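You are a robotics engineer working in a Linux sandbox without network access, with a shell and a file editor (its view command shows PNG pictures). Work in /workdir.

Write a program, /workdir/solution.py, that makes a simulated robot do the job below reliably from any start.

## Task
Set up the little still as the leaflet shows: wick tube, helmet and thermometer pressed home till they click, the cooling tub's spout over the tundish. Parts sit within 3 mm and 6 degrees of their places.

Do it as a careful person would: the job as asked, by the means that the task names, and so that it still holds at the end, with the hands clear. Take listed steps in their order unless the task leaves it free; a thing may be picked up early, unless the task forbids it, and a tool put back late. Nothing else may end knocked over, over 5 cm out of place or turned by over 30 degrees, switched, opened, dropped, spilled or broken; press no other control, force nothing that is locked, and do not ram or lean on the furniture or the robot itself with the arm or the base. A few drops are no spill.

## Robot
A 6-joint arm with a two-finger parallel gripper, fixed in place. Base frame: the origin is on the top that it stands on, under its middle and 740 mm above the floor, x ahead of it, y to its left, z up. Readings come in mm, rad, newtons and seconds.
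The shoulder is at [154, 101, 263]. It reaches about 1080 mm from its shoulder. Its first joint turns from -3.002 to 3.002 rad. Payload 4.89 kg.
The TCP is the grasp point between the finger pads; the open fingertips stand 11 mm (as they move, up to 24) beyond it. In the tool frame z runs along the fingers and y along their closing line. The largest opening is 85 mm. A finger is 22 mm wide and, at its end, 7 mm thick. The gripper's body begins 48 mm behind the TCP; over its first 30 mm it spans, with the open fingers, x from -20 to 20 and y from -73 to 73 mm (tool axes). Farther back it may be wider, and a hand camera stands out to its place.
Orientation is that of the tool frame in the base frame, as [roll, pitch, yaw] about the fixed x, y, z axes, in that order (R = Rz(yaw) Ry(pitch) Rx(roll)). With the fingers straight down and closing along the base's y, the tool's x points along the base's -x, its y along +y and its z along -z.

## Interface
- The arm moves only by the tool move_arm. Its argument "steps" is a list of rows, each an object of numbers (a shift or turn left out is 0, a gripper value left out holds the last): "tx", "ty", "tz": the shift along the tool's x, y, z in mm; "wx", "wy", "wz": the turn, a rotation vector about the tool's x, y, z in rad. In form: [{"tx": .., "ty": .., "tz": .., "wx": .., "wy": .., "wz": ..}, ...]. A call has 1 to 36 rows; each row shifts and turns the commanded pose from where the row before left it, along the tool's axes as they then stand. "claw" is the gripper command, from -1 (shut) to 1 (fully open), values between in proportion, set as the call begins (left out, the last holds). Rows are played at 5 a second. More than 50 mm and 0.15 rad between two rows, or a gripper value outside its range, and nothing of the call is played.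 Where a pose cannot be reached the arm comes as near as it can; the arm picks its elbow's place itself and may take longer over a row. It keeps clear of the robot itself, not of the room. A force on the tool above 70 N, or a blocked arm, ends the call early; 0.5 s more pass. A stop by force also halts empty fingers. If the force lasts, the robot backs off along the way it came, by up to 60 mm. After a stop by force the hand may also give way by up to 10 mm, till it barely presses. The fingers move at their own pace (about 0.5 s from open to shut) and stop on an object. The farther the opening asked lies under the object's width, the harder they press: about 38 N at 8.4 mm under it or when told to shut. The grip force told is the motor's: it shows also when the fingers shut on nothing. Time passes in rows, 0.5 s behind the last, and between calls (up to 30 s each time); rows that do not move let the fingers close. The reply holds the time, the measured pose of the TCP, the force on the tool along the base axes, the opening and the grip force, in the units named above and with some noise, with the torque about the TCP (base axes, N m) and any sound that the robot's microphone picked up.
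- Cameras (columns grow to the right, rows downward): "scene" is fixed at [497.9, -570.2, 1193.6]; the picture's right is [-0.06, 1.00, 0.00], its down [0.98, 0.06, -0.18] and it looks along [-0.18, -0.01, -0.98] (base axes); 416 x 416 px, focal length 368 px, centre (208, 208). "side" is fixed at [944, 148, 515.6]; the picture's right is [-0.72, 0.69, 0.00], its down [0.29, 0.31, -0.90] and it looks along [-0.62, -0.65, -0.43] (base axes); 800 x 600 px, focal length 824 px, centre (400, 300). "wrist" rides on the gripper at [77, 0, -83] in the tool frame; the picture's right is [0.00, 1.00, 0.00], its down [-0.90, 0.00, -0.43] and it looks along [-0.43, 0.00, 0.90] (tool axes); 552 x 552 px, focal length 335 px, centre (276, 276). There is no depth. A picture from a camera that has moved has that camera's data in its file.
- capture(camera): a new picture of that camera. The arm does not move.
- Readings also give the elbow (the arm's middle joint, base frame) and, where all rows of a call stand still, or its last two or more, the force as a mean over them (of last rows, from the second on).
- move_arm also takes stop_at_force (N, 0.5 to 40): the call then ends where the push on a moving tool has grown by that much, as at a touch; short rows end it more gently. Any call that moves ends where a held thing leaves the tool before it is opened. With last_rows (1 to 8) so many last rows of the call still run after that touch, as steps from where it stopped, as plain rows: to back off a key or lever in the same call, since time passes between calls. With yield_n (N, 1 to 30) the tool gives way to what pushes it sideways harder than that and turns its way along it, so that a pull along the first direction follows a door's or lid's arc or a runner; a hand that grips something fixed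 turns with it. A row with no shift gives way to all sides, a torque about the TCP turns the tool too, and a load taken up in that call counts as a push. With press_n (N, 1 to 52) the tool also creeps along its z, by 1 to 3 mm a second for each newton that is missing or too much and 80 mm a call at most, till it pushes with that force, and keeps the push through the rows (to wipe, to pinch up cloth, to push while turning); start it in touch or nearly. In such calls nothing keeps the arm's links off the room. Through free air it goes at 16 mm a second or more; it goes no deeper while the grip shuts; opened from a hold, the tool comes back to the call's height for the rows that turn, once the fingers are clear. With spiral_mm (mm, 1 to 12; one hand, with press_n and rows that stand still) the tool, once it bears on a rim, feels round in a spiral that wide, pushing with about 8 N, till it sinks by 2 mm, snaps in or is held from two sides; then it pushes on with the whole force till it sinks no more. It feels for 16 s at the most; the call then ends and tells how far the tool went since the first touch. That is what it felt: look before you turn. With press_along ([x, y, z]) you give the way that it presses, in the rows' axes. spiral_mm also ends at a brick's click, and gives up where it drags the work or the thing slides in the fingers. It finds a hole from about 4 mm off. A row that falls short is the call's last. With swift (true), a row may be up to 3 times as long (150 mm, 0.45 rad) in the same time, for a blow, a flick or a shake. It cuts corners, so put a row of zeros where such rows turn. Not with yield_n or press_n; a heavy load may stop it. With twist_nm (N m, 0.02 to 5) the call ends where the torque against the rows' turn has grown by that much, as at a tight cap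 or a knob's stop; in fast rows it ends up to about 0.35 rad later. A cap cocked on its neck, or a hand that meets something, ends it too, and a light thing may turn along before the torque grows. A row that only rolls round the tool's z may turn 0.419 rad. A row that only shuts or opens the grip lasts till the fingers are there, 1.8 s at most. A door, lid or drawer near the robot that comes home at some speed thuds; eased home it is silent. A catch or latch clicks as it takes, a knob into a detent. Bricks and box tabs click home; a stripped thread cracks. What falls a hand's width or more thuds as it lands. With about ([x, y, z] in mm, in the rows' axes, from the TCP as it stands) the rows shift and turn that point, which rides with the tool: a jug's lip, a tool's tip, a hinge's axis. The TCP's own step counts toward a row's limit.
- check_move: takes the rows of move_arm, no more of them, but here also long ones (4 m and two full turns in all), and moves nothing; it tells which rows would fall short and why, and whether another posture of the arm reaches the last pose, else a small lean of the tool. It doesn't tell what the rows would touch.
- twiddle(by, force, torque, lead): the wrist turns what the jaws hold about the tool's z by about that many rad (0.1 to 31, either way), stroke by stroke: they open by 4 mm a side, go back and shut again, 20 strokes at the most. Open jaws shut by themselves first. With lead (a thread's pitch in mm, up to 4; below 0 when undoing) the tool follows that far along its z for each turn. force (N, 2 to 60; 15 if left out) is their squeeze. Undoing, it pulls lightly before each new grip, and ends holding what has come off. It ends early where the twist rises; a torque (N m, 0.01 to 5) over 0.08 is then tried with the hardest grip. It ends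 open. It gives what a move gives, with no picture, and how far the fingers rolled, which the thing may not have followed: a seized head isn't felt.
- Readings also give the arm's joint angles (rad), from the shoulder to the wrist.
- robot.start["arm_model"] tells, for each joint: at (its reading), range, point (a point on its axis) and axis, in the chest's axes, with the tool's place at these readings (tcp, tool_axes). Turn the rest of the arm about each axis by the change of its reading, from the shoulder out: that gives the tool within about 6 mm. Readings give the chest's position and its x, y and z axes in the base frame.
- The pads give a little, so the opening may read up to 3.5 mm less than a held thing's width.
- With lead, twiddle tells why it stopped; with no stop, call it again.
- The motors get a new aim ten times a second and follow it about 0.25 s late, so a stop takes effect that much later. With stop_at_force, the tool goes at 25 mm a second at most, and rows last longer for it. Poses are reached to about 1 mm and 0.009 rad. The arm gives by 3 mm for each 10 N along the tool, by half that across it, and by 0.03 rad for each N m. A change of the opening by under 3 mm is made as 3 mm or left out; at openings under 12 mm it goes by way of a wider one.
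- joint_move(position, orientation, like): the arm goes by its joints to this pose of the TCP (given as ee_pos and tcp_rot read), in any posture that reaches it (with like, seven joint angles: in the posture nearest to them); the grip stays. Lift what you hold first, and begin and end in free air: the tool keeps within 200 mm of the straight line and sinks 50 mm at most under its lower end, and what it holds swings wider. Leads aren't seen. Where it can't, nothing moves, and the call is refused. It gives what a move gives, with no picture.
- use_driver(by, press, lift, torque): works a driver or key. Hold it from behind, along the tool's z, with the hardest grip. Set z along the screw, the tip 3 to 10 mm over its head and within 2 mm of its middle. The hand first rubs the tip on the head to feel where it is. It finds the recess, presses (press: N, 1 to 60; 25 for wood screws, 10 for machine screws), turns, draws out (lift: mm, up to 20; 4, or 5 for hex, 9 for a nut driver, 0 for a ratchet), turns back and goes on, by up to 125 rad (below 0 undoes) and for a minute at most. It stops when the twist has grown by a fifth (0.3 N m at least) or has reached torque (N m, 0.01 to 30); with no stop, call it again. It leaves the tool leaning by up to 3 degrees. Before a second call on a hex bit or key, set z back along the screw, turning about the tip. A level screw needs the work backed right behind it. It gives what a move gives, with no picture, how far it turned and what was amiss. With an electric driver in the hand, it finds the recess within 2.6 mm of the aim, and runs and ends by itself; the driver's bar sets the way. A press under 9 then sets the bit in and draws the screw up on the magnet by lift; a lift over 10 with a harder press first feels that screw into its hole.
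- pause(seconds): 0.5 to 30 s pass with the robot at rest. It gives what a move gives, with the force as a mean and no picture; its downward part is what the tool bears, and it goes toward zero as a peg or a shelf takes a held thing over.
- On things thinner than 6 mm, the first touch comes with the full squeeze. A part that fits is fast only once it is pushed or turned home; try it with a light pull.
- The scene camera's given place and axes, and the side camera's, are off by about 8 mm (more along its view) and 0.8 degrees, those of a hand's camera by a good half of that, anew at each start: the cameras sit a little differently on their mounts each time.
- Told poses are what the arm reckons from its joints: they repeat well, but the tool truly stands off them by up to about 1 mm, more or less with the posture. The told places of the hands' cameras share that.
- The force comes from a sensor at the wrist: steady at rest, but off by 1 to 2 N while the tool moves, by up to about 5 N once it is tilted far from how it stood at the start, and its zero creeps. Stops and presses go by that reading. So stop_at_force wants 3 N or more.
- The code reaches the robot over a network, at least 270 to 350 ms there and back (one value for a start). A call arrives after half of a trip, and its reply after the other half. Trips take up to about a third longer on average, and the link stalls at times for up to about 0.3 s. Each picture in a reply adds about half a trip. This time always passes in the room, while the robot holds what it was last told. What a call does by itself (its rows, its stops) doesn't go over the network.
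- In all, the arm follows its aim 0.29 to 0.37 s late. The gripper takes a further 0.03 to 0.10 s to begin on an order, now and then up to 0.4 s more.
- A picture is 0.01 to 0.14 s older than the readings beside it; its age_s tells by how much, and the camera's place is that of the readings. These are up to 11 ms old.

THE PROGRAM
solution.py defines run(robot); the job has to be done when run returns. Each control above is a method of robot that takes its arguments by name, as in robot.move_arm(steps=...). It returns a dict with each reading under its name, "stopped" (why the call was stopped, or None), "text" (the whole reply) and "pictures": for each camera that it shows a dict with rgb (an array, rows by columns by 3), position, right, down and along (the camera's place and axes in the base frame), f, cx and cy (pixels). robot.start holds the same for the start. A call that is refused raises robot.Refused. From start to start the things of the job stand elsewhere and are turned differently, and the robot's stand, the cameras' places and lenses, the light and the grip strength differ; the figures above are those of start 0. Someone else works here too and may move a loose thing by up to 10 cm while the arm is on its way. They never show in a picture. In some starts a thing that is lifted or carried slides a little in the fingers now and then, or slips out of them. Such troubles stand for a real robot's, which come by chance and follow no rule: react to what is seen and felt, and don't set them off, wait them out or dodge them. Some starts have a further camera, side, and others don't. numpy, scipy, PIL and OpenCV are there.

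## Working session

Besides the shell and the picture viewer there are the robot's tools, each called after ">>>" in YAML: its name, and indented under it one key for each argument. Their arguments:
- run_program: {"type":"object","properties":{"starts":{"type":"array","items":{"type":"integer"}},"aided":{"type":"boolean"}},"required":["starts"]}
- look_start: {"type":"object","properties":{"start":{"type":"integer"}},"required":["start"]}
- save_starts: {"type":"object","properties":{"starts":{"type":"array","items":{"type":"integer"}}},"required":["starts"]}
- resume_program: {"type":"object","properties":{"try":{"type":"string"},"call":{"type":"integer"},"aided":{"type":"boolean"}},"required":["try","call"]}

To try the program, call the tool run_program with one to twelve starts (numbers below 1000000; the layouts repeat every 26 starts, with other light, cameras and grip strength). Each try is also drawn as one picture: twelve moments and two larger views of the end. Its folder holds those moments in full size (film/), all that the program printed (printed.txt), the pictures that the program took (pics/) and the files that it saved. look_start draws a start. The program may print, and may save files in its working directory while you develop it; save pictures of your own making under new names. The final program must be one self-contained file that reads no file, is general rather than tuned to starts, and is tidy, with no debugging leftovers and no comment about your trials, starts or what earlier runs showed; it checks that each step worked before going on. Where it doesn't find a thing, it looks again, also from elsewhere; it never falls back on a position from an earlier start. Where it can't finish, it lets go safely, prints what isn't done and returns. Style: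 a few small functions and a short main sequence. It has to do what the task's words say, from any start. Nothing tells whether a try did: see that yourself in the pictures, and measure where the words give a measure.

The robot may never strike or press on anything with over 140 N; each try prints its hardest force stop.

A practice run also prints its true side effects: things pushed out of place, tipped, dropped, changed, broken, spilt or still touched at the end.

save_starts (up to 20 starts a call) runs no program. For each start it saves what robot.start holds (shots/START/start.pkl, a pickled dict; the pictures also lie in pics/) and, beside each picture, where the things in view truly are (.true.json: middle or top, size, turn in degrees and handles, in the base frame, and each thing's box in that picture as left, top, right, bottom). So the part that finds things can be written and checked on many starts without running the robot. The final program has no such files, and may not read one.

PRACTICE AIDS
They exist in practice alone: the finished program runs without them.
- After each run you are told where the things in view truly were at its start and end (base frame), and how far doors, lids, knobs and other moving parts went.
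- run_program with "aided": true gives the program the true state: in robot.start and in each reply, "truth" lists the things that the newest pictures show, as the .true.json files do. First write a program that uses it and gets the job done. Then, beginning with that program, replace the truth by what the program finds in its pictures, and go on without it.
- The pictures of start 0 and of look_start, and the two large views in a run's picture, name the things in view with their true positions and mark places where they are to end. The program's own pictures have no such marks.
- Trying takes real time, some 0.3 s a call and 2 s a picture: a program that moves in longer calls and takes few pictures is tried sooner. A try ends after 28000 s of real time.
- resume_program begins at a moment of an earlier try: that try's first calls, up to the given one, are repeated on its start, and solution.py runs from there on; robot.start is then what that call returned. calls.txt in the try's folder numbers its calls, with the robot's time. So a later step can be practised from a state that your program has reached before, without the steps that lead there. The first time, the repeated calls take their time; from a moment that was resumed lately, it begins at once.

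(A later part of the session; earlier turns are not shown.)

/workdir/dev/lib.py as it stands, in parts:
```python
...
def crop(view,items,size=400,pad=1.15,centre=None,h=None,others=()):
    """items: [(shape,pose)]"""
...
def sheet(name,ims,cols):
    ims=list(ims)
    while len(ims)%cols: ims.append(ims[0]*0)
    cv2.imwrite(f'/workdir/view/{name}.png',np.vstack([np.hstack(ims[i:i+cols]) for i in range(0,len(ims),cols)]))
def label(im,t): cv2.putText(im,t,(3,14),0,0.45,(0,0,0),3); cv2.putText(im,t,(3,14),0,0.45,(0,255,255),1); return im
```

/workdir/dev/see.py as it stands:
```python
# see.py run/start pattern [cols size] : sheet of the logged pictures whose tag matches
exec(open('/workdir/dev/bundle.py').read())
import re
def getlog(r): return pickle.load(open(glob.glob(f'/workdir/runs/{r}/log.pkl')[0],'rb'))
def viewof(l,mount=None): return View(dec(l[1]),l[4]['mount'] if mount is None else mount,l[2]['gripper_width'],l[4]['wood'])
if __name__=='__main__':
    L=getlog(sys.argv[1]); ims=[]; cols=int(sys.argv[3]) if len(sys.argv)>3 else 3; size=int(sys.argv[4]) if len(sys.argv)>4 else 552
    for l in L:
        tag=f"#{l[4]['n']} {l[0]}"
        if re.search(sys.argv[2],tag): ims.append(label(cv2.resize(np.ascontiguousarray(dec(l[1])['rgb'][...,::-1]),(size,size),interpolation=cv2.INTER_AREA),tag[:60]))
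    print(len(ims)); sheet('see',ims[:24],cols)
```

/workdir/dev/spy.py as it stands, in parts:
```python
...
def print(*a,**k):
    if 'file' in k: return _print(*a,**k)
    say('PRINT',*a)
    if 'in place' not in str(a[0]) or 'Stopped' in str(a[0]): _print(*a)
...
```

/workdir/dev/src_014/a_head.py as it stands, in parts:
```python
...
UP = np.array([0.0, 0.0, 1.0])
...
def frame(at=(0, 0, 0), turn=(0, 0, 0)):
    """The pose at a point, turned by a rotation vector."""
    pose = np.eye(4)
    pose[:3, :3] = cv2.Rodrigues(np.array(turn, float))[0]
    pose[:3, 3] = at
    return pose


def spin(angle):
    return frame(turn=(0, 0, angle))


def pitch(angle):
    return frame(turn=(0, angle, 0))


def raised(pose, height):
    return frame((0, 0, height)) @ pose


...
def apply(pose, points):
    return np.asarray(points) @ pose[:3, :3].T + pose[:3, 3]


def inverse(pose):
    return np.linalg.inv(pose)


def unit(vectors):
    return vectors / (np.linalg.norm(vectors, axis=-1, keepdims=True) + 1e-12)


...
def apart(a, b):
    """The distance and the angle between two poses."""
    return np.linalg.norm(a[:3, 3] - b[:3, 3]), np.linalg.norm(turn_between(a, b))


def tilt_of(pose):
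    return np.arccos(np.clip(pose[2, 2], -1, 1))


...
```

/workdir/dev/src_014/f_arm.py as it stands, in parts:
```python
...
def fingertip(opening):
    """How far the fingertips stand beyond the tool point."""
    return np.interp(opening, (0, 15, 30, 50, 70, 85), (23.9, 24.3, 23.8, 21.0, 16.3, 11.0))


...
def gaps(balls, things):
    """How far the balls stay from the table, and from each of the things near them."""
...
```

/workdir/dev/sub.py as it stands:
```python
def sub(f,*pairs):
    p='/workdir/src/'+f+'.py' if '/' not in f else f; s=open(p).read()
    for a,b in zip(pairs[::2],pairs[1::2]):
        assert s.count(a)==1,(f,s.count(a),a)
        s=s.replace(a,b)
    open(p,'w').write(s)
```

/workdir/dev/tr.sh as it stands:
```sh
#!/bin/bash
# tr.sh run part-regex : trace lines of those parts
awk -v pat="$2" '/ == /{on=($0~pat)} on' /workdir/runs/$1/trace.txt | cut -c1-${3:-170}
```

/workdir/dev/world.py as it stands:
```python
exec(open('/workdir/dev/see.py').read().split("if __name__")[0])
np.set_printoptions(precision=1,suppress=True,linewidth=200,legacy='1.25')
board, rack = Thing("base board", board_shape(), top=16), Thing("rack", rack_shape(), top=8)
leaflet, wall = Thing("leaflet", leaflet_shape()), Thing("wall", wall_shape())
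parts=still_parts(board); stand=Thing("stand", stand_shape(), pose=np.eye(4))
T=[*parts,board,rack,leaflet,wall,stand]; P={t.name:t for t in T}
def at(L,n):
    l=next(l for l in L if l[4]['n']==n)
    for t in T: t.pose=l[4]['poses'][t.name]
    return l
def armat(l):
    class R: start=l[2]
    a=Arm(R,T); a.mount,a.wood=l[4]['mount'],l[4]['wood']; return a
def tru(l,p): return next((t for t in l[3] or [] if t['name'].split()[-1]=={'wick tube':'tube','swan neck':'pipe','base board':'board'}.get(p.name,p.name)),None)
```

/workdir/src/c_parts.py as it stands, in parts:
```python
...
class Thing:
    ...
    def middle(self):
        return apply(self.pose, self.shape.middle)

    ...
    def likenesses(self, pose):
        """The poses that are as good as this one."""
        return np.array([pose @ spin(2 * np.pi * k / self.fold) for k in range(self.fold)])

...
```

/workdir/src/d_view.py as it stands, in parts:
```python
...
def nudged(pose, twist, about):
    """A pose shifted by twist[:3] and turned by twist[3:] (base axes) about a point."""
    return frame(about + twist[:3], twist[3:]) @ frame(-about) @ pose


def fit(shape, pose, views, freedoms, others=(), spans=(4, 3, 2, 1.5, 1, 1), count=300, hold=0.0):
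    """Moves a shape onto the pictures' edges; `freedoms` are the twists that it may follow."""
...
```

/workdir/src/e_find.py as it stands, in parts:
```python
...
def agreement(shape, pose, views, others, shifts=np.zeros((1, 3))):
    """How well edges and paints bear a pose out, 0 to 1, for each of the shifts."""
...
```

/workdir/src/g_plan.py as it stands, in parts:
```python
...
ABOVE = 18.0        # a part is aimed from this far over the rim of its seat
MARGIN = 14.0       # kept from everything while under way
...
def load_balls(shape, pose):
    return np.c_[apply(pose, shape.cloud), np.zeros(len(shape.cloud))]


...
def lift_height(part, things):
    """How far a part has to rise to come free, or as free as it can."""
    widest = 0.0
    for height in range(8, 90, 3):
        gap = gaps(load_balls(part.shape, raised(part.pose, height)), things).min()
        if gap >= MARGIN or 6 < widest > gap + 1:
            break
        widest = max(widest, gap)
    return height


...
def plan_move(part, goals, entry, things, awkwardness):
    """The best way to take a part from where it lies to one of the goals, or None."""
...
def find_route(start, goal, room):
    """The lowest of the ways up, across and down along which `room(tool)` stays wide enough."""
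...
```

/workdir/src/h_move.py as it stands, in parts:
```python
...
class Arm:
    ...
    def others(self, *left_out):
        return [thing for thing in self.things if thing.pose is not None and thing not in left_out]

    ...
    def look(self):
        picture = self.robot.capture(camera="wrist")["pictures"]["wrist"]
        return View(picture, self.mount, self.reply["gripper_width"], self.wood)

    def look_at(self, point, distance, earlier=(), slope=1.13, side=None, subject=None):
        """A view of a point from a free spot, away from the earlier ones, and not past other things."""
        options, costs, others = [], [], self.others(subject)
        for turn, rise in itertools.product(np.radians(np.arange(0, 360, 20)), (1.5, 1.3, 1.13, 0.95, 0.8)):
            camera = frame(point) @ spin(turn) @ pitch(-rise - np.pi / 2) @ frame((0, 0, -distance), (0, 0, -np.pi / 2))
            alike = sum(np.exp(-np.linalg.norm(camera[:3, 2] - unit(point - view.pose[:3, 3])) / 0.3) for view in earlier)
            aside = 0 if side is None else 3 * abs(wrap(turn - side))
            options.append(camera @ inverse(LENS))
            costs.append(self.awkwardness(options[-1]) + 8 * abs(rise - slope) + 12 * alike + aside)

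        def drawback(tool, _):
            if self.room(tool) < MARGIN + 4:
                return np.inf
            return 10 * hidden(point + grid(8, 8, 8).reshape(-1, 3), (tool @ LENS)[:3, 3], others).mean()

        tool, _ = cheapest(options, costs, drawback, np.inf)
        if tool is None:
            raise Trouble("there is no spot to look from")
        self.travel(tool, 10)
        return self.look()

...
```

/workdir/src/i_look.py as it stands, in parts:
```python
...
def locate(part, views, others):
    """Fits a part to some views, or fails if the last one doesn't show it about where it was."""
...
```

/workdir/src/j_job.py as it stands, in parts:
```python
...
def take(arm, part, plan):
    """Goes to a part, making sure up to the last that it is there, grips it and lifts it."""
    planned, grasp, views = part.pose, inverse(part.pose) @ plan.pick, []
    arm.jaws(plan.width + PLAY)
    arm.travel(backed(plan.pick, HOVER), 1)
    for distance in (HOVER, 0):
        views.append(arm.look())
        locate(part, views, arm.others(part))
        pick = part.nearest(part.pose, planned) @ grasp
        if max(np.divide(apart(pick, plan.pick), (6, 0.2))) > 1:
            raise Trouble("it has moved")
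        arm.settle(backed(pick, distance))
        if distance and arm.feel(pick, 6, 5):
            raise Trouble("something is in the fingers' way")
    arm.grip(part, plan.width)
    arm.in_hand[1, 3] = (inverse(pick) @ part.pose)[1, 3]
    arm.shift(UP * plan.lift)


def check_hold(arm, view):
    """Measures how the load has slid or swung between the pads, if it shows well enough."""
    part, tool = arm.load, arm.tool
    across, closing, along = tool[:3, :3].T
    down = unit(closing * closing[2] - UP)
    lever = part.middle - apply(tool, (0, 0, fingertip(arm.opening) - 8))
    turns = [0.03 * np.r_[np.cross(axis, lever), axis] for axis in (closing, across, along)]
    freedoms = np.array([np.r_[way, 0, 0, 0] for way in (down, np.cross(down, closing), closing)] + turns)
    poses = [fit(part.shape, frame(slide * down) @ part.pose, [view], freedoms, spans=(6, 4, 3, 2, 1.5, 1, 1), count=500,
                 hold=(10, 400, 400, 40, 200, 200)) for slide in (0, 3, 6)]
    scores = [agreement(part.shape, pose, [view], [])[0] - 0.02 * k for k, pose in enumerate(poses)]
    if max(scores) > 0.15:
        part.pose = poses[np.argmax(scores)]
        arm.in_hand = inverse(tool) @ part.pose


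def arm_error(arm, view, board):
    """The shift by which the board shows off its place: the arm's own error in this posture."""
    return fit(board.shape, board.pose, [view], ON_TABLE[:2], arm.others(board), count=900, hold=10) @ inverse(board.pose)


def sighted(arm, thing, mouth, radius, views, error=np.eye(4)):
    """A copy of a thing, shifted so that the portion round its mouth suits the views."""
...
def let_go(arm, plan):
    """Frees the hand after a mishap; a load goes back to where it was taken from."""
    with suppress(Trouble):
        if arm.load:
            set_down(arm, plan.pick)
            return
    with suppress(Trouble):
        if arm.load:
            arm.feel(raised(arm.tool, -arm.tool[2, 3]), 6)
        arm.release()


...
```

```bash
cd /workdir; for s in 32 8 10 23; do echo "-- $s"; awk '/ == /{p=$3} /lower |misfit [0-9i]/{print p,$0} /MOVE.*press_n/{print p,"   PRESS",($0~/spiral/?"spiral":"")}' runs/015_start$s/trace.txt | sed 's/  */ /g' | cut -c1-120 | awk '/lower/{printf "%s ||",$0; next} /PRESS/{printf "%s %s ", $2,$3; next} {$1="";$2="";print}' | head -10; done
```

```text
-- 32
burner #67 lower True [ 0. -1.2 0.5] F [-0.2 0. 1.1] ||  misfit 0.31 score 0.69 d [ 0.3 -0.9 -0.2] err [ 0.9 -0.2 -0.7] tilt 0.4/0
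wick #98 lower True [ 0.1 -0. 1.7] F [-0.5 0. 0.4] ||  misfit 0.08 score 0.94 d [ 0.2 0.1 -0.1] err [ 0.2 -0.1 -0.6] tilt 0.2/0
trivet #135 lower True [-0.4 -0.2 0.1] F [0. 0.2 0.3] ||  misfit 0.15 score 0.54 d [-0.3 -0.4 0.1] err [ 0.3 -0.7 0.1] tilt 0.4/0 yaw -0.3
boiler #164 lower True [ 0.1 -0.3 -0.1] F [ 0.1 0.3 -0.1] ||  misfit 0.12 score 0.71 d [0.3 0.2 0. ] err [ 0.5 -0.7 0. ] tilt 0.1/0
sieve #193 lower True [ 0. -0.3 -0.2] F [ 0. -0.6 1.1] ||  misfit 0.24 score 0.54 d [-0.2 -0.7 0.1] err [ 0.3 -0.4 0.6] tilt 0.2/0
helmet #245 lower True [ 0. -0.8 0.3] F [ 0.2 -0.1 2.2] ||  misfit 0.30 score 0.65 d [0.3 0. 0.2] err [-0.2 0.3 0.2] tilt 1.4/0
flask #284 lower True [0.2 0.2 0.2] F [0. 0.1 0.7] ||  misfit 0.26 score 0.75 d [-0.3 -0.7 -0. ] err [ 0.3 -0.1 -0. ] tilt 0.2/0
tundish #316 lower True [ 0.7 -0. 2.1] F [ 0.4 -0.2 1. ] ||  misfit 0.33 score 0.60 d [0.5 0.2 0.7] err [-0.2 0.1 0.2] tilt 1.6/6
tub #348 lower True [-0.4 0.4 -1.5] F [-1.1 -0.2 0.9] ||  misfit 0.88 score 0.63 d [0.6 1.2 0.2] err [ 0.1 -0.2 0.2] tilt 0.1/0 yaw 0.3
worm #378 lower True [-0.4 0. -0.2] F [0.1 0.6 0.8] ||worm #411 lower True [-0.1 -0.5 -0.3] F [-0.6 -0.2 1.9] ||worm #441 lower True [ 0.4 -0.5 0.3] F [ 0. -0.5 2. ] ||worm #472 lower True [0.3 1. 0.1] F [-0.1 0.1 1.6] ||worm #502 lower True [-0.3 0.2 0.2] F [ 0.3 -0.2 1.8] ||worm #536 lower True [ 0.5 -0.1 2.3] F [-0.4 0.2 1.7] ||worm #566 lower True [ 0.6 -0.2 -0.3] F [-0.5 0.1 2.1] ||worm #597 lower True [ 0.5 -1.4 -0.2] F [ 0.8 -0.5 1.9] ||-- 8
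burner #93 lower True [-0.2 -0.6 -0.2] F [1.5 0.1 1.4] ||  misfit 0.19 score 0.71 d [ 0.1 -0.6 -0.1] err [-0.7 -0.8 -0.6] tilt 0.1/0
wick #124 lower True [-0.7 -0.3 1.1] F [1.1 0.1 1.1] ||  misfit 0.29 score 0.88 d [-0.9 0.2 0.5] err [-0.6 -0.6 0. ] tilt 0.5/0
trivet #165 lower True [ 0.1 0.5 -0.2] F [ 0.4 -0.2 0.1] ||  misfit 0.15 score 0.59 d [-0.3 0.3 -0.3] err [-0.1 0. -0.3] tilt 0.3/0 yaw 0.4
boiler #195 lower True [-0. -0.3 -0.4] F [-0.6 -0.3 0.2] ||  misfit 0.05 score 0.70 d [0.2 0.1 0.1] err [0.1 0. 0.1] tilt 0.2/0
sieve #225 lower True [-0.4 -0.2 0.5] F [ 0.4 -0.7 0.8] ||  misfit 0.16 score 0.64 d [-0.1 -0.5 0.4] err [ 0. -0.3 0.9] tilt 0.3/0
helmet #256 lower True [-0.3 0.5 0.8] F [ 0. -0.2 1.6] ||  misfit 0.29 score 0.68 d [-0.3 0.8 0. ] err [-1.2 -1.1 0. ] tilt 1.0/0
flask #299 lower True [-0.4 0. -0.4] F [ 1.1 -0.4 2. ] ||  misfit 0.17 score 0.81 d [-0.4 0.3 -0.5] err [-0.5 0.1 -0.5] tilt 0.1/0
tundish #339 lower True [ 0.8 -0.2 0.5] F [ 0.1 -0.7 0.5] ||  misfit 0.13 score 0.54 d [0.4 0.1 0.2] err [ 0.1 0.3 -0.3] tilt 0.5/2
tub #372 lower True [ 0.3 -1.4 -0.1] F [-0.4 -0.2 0.8] ||  misfit 0.28 score 0.67 d [ 0.6 -0.5 0.1] err [-0.5 0.2 0.1] tilt 0.1/0 yaw 0.4
PRESS  PRESS spiral worm #412 lower True [ 1. -0.4 2.5] F [ 0.5 -0.7 2.3] ||-- 10
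burner #72 lower True [-0.1 -0.5 -0.2] F [-0.3 -0.2 1. ] ||  misfit 0.26 score 0.63 d [-0.3 -0.7 0.3] err [-0.5 0.4 -0.2] tilt 0.1/0
wick #130 lower True [-0.4 -0.1 1.8] F [-0.2 0. 1.4] ||wick #171 lower True [-0.1 -0.2 -0.1] F [0.2 0. 2. ] ||  misfit 0.45 score 0.77 d [ 0.2 1.3 -0.1] err [-0.3 -0.3 -0.6] tilt 0.2/0
wick #246 lower True [-0.3 0. -0.1] F [ 0.5 -0.2 1.9] ||  misfit 0.55 score 0.76 d [-0.2 1.6 0.3] err [-0.7 0. -0.2] tilt 0.1/0
wick #322 lower True [0.1 0.1 0.3] F [-0.3 0.3 1.1] ||  misfit 0.52 score 0.74 d [-0.4 1.5 -0.2] err [ 0.2 -0.1 -0.7] tilt 0.3/0
trivet #369 lower True [ 0.4 -0.2 -0.8] F [ 1. -0.9 0.7] ||  misfit 0.11 score 0.53 d [-0.3 0.1 -0.2] err [-0.5 0.2 -0.2] tilt 0.3/0 yaw 0.3
boiler #400 lower True [ 1. 0.4 -0.5] F [-0.4 0.7 0.7] ||  misfit 0.50 score 0.65 d [ 0.6 1.4 -0. ] err [ 0. 0.5 -0. ] tilt 0.3/0
sieve #431 lower True [ 0.1 0.2 -0.7] F [0. 0.1 0.3] ||  misfit 0.20 score 0.55 d [-0.4 0.4 0. ] err [-0.5 -0.1 0.5] tilt 0.3/0
helmet #462 lower True [ 0.1 -0.5 0.8] F [-0.5 -0.8 2.5] ||  misfit 0.31 score 0.62 d [ 0.2 -0.8 0.2] err [ 0.1 -0.4 0.2] tilt 1.5/0
flask #500 lower True [ 0.2 -0.5 -0.1] F [-0.2 0. 0.2] ||  misfit 0.26 score 0.78 d [ 0.2 -0.7 -0.2] err [-1. 0.8 -0.2] tilt 0.2/0
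tundish #533 lower True [-0. -0.7 0.1] F [-0.5 -0.3 0.7] ||  misfit 0.22 score 0.62 d [-0.1 0.5 0.7] err [-1. 0.2 0.2] tilt 0.3/0
-- 23
burner #64 lower True [-0.1 0.7 0. ] F [ 0. -0.2 0.9] ||  misfit 0.05 score 0.64 d [ 0.1 0.1 -0. ] err [ 0.2 -0.9 -0.5] tilt 0.2/0
wick #96 lower True [-0.1 0. 0.8] F [ 0. -0.2 0. ] ||  misfit 0.27 score 0.74 d [-0.5 -0.7 0.5] err [ 0.7 -1.6 -0. ] tilt 0.4/0
trivet #139 lower True [ 0.1 -0. 1.4] F [ 0. -0.3 0.9] ||  misfit 0.21 score 0.50 d [ 0.4 -0.5 -0.2] err [ 0.5 -0.5 -0.2] tilt 0.6/0 yaw 0.5
boiler #168 lower True [0.1 0.4 0.1] F [-0.2 0.4 -1. ] ||  misfit 0.14 score 0.70 d [-0.4 0. -0.1] err [ 0.9 -0.8 -0.1] tilt 0.1/0
sieve #199 lower True [-0.1 -0.4 -0.1] F [0.6 0. 1.6] ||  misfit 0.28 score 0.62 d [-0.6 -0.6 0.3] err [ 0.2 -0.4 0.8] tilt 0.5/0
helmet #229 lower True [0. 0.6 0.8] F [-0.4 0.4 1.7] ||  misfit 0.19 score 0.71 d [-0. 0.4 -0.2] err [ 0.8 -0.4 -0.2] tilt 0.9/0
flask #268 lower True [ 0.7 0. -0.1] F [ 0. -0.1 0.8] ||  misfit 0.26 score 0.79 d [-0. -0.8 -0.3] err [ 0.2 -0.5 -0.3] tilt 0.1/0
tundish #296 lower True [0.2 0.2 0.5] F [0.2 0.2 1. ] ||  misfit 0.24 score 0.68 d [-0.1 -0.2 0.4] err [ 0.2 -0.6 -0.1] tilt 1.1/3
tub #328 lower True [ 0.6 0.4 -0.1] F [-0.5 0.3 1.5] ||  misfit 0.22 score 0.65 d [ 0.6 -0.1 -0.1] err [-0.3 -1. -0.1] tilt 0.4/0 yaw 0.5
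worm #356 lower True [ 0.4 -1. -0.3] F [0.2 0.3 1.7] ||worm #388 lower True [-0. -0.1 -0.1] F [-0.1 0.1 2.3] ||worm #419 lower True [-0.1 -0.3 -0.2] F [-0.3 0.1 2.6] ||worm #451 lower True [ 0.4 -0.2 -0.3] F [-0.1 -0.4 2. ] ||worm #479 lower True [-0.1 -0.8 0.2] F [ 0.1 -0.5 2. ] ||worm #519 lower True [-0.4 0.4 1.1] F [-0.7 -0.2 1.8] ||worm #550 lower True [-0.4 -0.3 -3. ] F [-0.3 0. 1.9] ||
```

```bash
cd /workdir; export OMP_NUM_THREADS=1 OPENBLAS_NUM_THREADS=1
dev/tr.sh 015_start32 'tundish|tub$|tub [0-9]'; python - <<'E'
exec(open('/workdir/dev/world.py').read())
ims=[]
for r,ns in (('015_start32',None),('015_start8',(386,392,405))):
    L=getlog(r)
    for l in L:
        if (ns and l[4]['n'] in ns) or (not ns and (l[0].startswith('tundish:') and 'take' not in l[0] or l[0].startswith('tub:') and ('aim' in l[0] or 'take' in l[0]))):
            at(L,l[4]['n']); p=P[l[0].split(':')[0]]; v=viewof(l); t=tru(l,p)
            ims.append(label(crop(v,[(p.shape,p.pose)],500,1.7),f"#{l[4]['n']} {l[0][:22]} t{t['tilt']} y{t['yaw']}"))
sheet('see',ims,3)
E
```

```text
#291 == tundish 653.6
#291   plan_move cost 1.7 w 30 lift 14 lean 0/0 at [ 466.7 -210.9   39.8]
#294   locate 0.56 moved [-0.5 -0.5  0. ] err [ 1.3 -0.3 -0.4] tilt 0.0/0
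#300   locate 0.46 moved [-0.2  0.1  0. ] err [ 1.1 -0.2 -0.4] tilt 0.0/0
#306   take width 29.6 F [-0.5  0.  -1.9]
#311   check_hold 0.45 d [ 0. -0. -1.] [-0.   0.1 -0. ] err [-0.5 -0.4  1.3] tilt 0.2/1
#311   sighted flask [0.1 0.1] + [-0.   0.1]
#316   lower True [ 0.7 -0.   2.1] F [ 0.4 -0.2  1. ]
#322   misfit 0.33 score 0.60 d [0.5 0.2 0.7] err [-0.2  0.1  0.2] tilt 1.6/6
#322   sighted tundish [0. 0.] + [-0.1  0. ]
#322 PRINT tundish: in place
#322 == tub 713.6
#322   plan_move cost 0.9 w 58 lift 14 lean 0/0 at [ 435.4 -121.1   63.1]
#326   locate 0.59 moved [-0.5  0.1  0. ] err [ 1.  -0.4 -0. ] tilt 0.0/0 yaw 0.4
#332   locate 0.59 moved [-0.  -0.1  0. ] err [ 1.  -0.5 -0. ] tilt 0.0/0 yaw 0.2
#338   take width 58.0 F [ 0.  -0.1 -2.2]
#343   check_hold 0.43 d [ 0.  -0.1  3.2] [ 0. -0. -0.] err [-0.4 -1.1 -2.2] tilt 0.3/0 yaw -3.7
#343   sighted base board [0.4 0. ] + [-0.3 -0. ]
#348   lower True [-0.4  0.4 -1.5] F [-1.1 -0.2  0.9]
#353   misfit 0.88 score 0.63 d [0.6 1.2 0.2] err [ 0.1 -0.2  0.2] tilt 0.1/0 yaw 0.3
#353   sighted tub [0. 0.] + [-0. -0.]
#353 PRINT tub: in place
```

View /workdir/view/see.png

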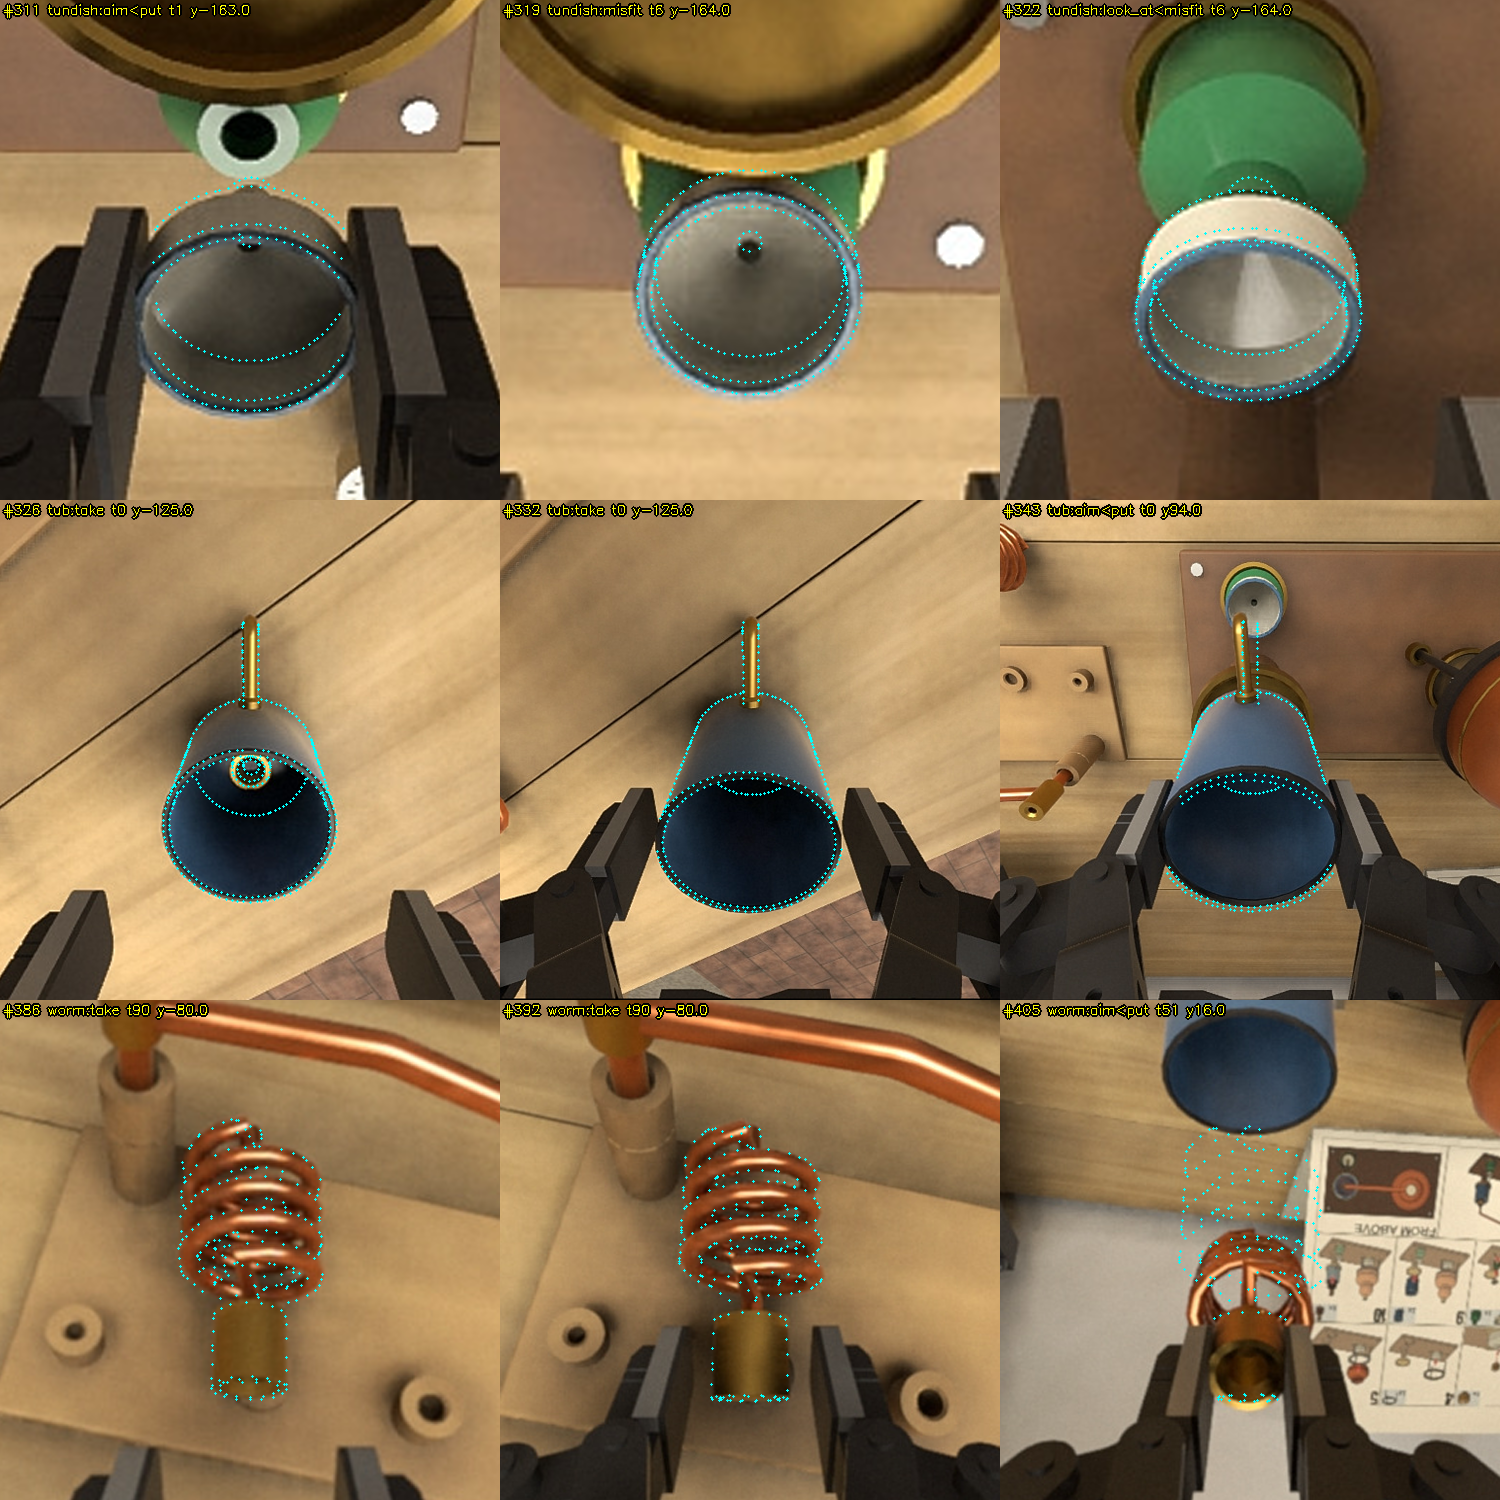

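```bash
cd /workdir; export OMP_NUM_THREADS=1 OPENBLAS_NUM_THREADS=1; cat > /tmp/e.py <<'E'
exec(open('/workdir/dev/sub.py').read())
s=open('src/j_job.py').read()
a=s.index("def check_hold"); b=s.index("def arm_error")
s=s[:a]+'''def check_hold(arm, view):
    """Measures how the load has slid or swung between the pads, if it shows well enough."""
    part, tool = arm.load, arm.tool
    across, closing, along = tool[:3, :3].T
    down, pads = unit(closing * closing[2] - UP), apply(tool, (0, 0, fingertip(arm.opening) - 8))
    turns = [0.03 * np.r_[np.cross(axis, part.middle - pads), axis] for axis in (closing, across, along)]
    freedoms = np.array([np.r_[way, 0, 0, 0] for way in (down, np.cross(down, closing), closing)] + turns)

    def merit(pose):
        distance, angle = apart(pose, part.pose)
        return agreement(part.shape, pose, [view], [])[0] - min(0.004 * distance + 0.3 * angle, 0.1)

    guesses = [nudged(part.pose, np.r_[slide * down, swing * closing], pads)
               for slide in range(0, 13, 2) for swing in np.radians(np.arange(-90, 91, 5))]
    poses = [fit(part.shape, pose, [view], freedoms, count=500, hold=(10, 200, 400, 40, 200, 200))
             for pose in [part.pose, *sorted(guesses, key=merit)[-4:]]]
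    best = max(poses, key=merit)
    if merit(best) > 0.13:
        part.pose, arm.in_hand = best, inverse(tool) @ best


'''+s[b:]
open('src/j_job.py','w').write(s)
sub('j_job','''    arm.in_hand[1, 3] = (inverse(pick) @ part.pose)[1, 3]
''','''    with suppress(Trouble):
        locate(part, [arm.look()], arm.others(part))
    arm.in_hand = inverse(arm.tool) @ part.pose
''')
sub('g_plan','''    """How far a part has to rise to come free, or as free as it can."""
    widest = 0.0
    for height in range(8, 90, 3):
        gap = gaps(load_balls(part.shape, raised(part.pose, height)), things).min()
        if gap >= MARGIN or 6 < widest > gap + 1:
            break
        widest = max(widest, gap)
    return height
''','''    """How far a part has to rise to come free, or as free as it can."""
    heights = np.arange(5, 60, 3)
    room = np.array([gaps(load_balls(part.shape, raised(part.pose, height)), things).min() for height in heights])
    closing_in = (np.maximum.accumulate(room) > np.maximum(room + 2, 4)).cumsum() > 0
    return heights[np.argmax(np.where(closing_in, 0, np.minimum(room, MARGIN)))]
''')
sub('h_move','''        for turn, rise in itertools.product(np.radians(np.arange(0, 360, 20)), (1.5, 1.3, 1.13, 0.95, 0.8)):
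            camera = frame(point) @ spin(turn) @ pitch(-rise - np.pi / 2) @ frame((0, 0, -distance), (0, 0, -np.pi / 2))''',
'''        for turn, rise, farther in itertools.product(np.radians(np.arange(0, 360, 20)), (1.5, 1.3, 1.13, 0.95, 0.8), (0, 35, 90)):
            camera = frame(point) @ spin(turn) @ pitch(-rise - np.pi / 2) @ frame((0, 0, -distance - farther), (0, 0, -np.pi / 2))''',
'''8 * abs(rise - slope) + 12 * alike + aside)''','''8 * abs(rise - slope) + 12 * alike + aside + farther / 12)''')
E
python /tmp/e.py
cat > /tmp/p.py <<'E'
exec(open('/workdir/dev/world.py').read())
L=getlog('015_start8'); l=at(L,386); p=P['worm']; arm=armat(l); th=arm.others(p)
print([round(gaps(load_balls(p.shape, raised(p.pose, h)), th).min(),1) for h in range(2,60,3)], lift_height(p,th))
t=time.time(); pl=plan_move(p,p.likenesses(p.home),p.entry,th,arm.awkwardness); print(pl.cost,pl.lift,time.time()-t)
arm.load,arm.in_hand,arm.opening=p,inverse(pl.pick)@p.pose,pl.width
r=find_route(raised(pl.pick,pl.lift),raised(pl.drop,p.entry+ABOVE),arm.room); print([(r[0](s)[:3,3]-pl.pick[:3,3],round(arm.room(r[0](s)),1)) for s in np.linspace(0,1,12)])
for n in ('swan neck','thermometer','burner'): l=at(L,next(l[4]['n'] for l in L if l[0].startswith('burner'))); print(n,lift_height(P[n],armat(l).others(P[n])))
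for run in ('014_start41','015_start8','015_start32','015_start10','015_start23'):
    L=getlog(run); out=[]
    for l in L:
        if 'aim' in l[0]:
            at(L,l[4]['n']); arm=armat(l); p=arm.load=P[l[4]['load']]; arm.opening=l[2]['gripper_width']; b=arm.in_hand=inverse(arm.tool)@p.pose; v=viewof(l); t0=time.time()
            check_hold(arm,v); t=tru(l,p); sc=agreement(p.shape,p.pose,[v],[])[0]; d=(arm.in_hand-b)[:3,3]; an=np.degrees(apart(b,arm.in_hand)[1])
            if np.linalg.norm(d)>0.9 or an>1 or sc<0.2 or t['tilt']>1: out.append(f"#{l[4]['n']} {p.name[:5]} {sc:.2f} {d} {an:.1f} t{np.degrees(tilt_of(p.pose)):.0f}/{t['tilt']} ez{p.middle[2]-t['centre'][2]:.1f}")
    print(run,f'{time.time()-t0:.1f}s',*out,sep='\n   ')
E
python /tmp/p.py | cut -c1-600
```

```text
[1.5, 4.4, 4.4, 4.4, 4.4, 4.4, 4.4, 4.4, 3.7, 0.9, 0.0, 0.0, 0.1, 0.0, 0.0, 0.2, 0.0, 0.2, 0.1, 0.1] 5
10.883536711662096 5 3.9840891361236572
[(array([0., 0., 5.]), 4.4), (array([0. , 2.1, 8.2]), 6.5), (array([ 0. ,  4.2, 11.4]), 8.6), (array([ 0. ,  6.4, 14.5]), 10.6), (array([ 2.3,  8.9, 15.6]), 13.6), (array([ 4.9, 11.6, 16.4]), 14.4), (array([ 7.6, 14.2, 17.1]), 14.7), (array([10.2, 16.9, 17.9]), 14.4), (array([12.9, 19.5, 18.6]), 14.1), (array([15.5, 22.2, 19.4]), 14.5), (array([18.2, 24.8, 20.1]), 15.3), (array([20.8, 27.5, 20.9]), 16.3)]
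swan neck 35
thermometer 29
burner 14
014_start41
   0.2s
   #95 wick  0.15 [-0.   0.  -0.2] 0.0 t0/1 ez-0.3
   #445 swan  0.82 [ -1.1   0.1 -39.4] 40.0 t40/1 ez-16.0
015_start8
   0.4s
   #334 tundi 0.10 [0. 0. 0.] 0.0 t0/6 ez-0.3
   #405 worm 0.29 [-53.5  -0.   22.1] 45.0 t45/51 ez-1.1
015_start32
   0.3s
   #240 helme 0.45 [0.5 0.  2.1] 0.4 t0/0 ez-2.0
   #311 tundi 0.45 [-0.  -0.  -0.9] 0.1 t0/1 ez1.3
   #343 tub 0.46 [ 0.2 -0.   4.7] 0.2 t1/0 ez-3.6
   #405 worm 0.33 [-0.3  0.1  1.8] 0.2 t0/0 ez-1.9
015_start10
   0.3s
   #364 trive 0.43 [-0.2  0.1  1.3] 0.2 t1/0 ez-0.8
   #426 sieve 0.62 [ 0.1 -0.   1.5] 0.1 t0/0 ez-1.5
   #647 worm 0.29 [-0.2 -0.   1.8] 0.2 t0/1 ez-1.7
   #678 worm 0.24 [-0. -0.  2.] 0.0 t0/1 ez-1.8
015_start23
   0.4s
   #263 flask 0.24 [-0.4 -0.   1.5] 0.3 t1/1 ez-1.4
   #514 worm 0.26 [-0.5 -0.  -0.3] 0.3 t1/2 ez0.4
   #544 worm 0.41 [-0.7 -0.   1.8] 0.2 t0/1 ez-1.7
```

```bash
cd /workdir; export OMP_NUM_THREADS=1 OPENBLAS_NUM_THREADS=1; python - <<'E'
exec(open('/workdir/dev/world.py').read())
ims=[]
for r,ns in (('014_start41',(435,445)),('015_start8',(334,405))):
    L=getlog(r)
    for n in ns:
        l=at(L,n); p=P[l[0].split(':')[0]]; v=viewof(l); t=tru(l,p)
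        if n==405:
            arm=armat(l); arm.load=p; arm.opening=l[2]['gripper_width']; arm.in_hand=inverse(arm.tool)@p.pose; check_hold(arm,v)
        ims.append(label(crop(v,[(p.shape,p.pose)],750,1.7,**(dict(centre=(276,276),h=276) if n>430 else {})),f"#{l[4]['n']} {l[0][:22]} t{t['tilt']} y{t['yaw']}"))
sheet('see',ims,2)
E
```

```text
(no output)
```

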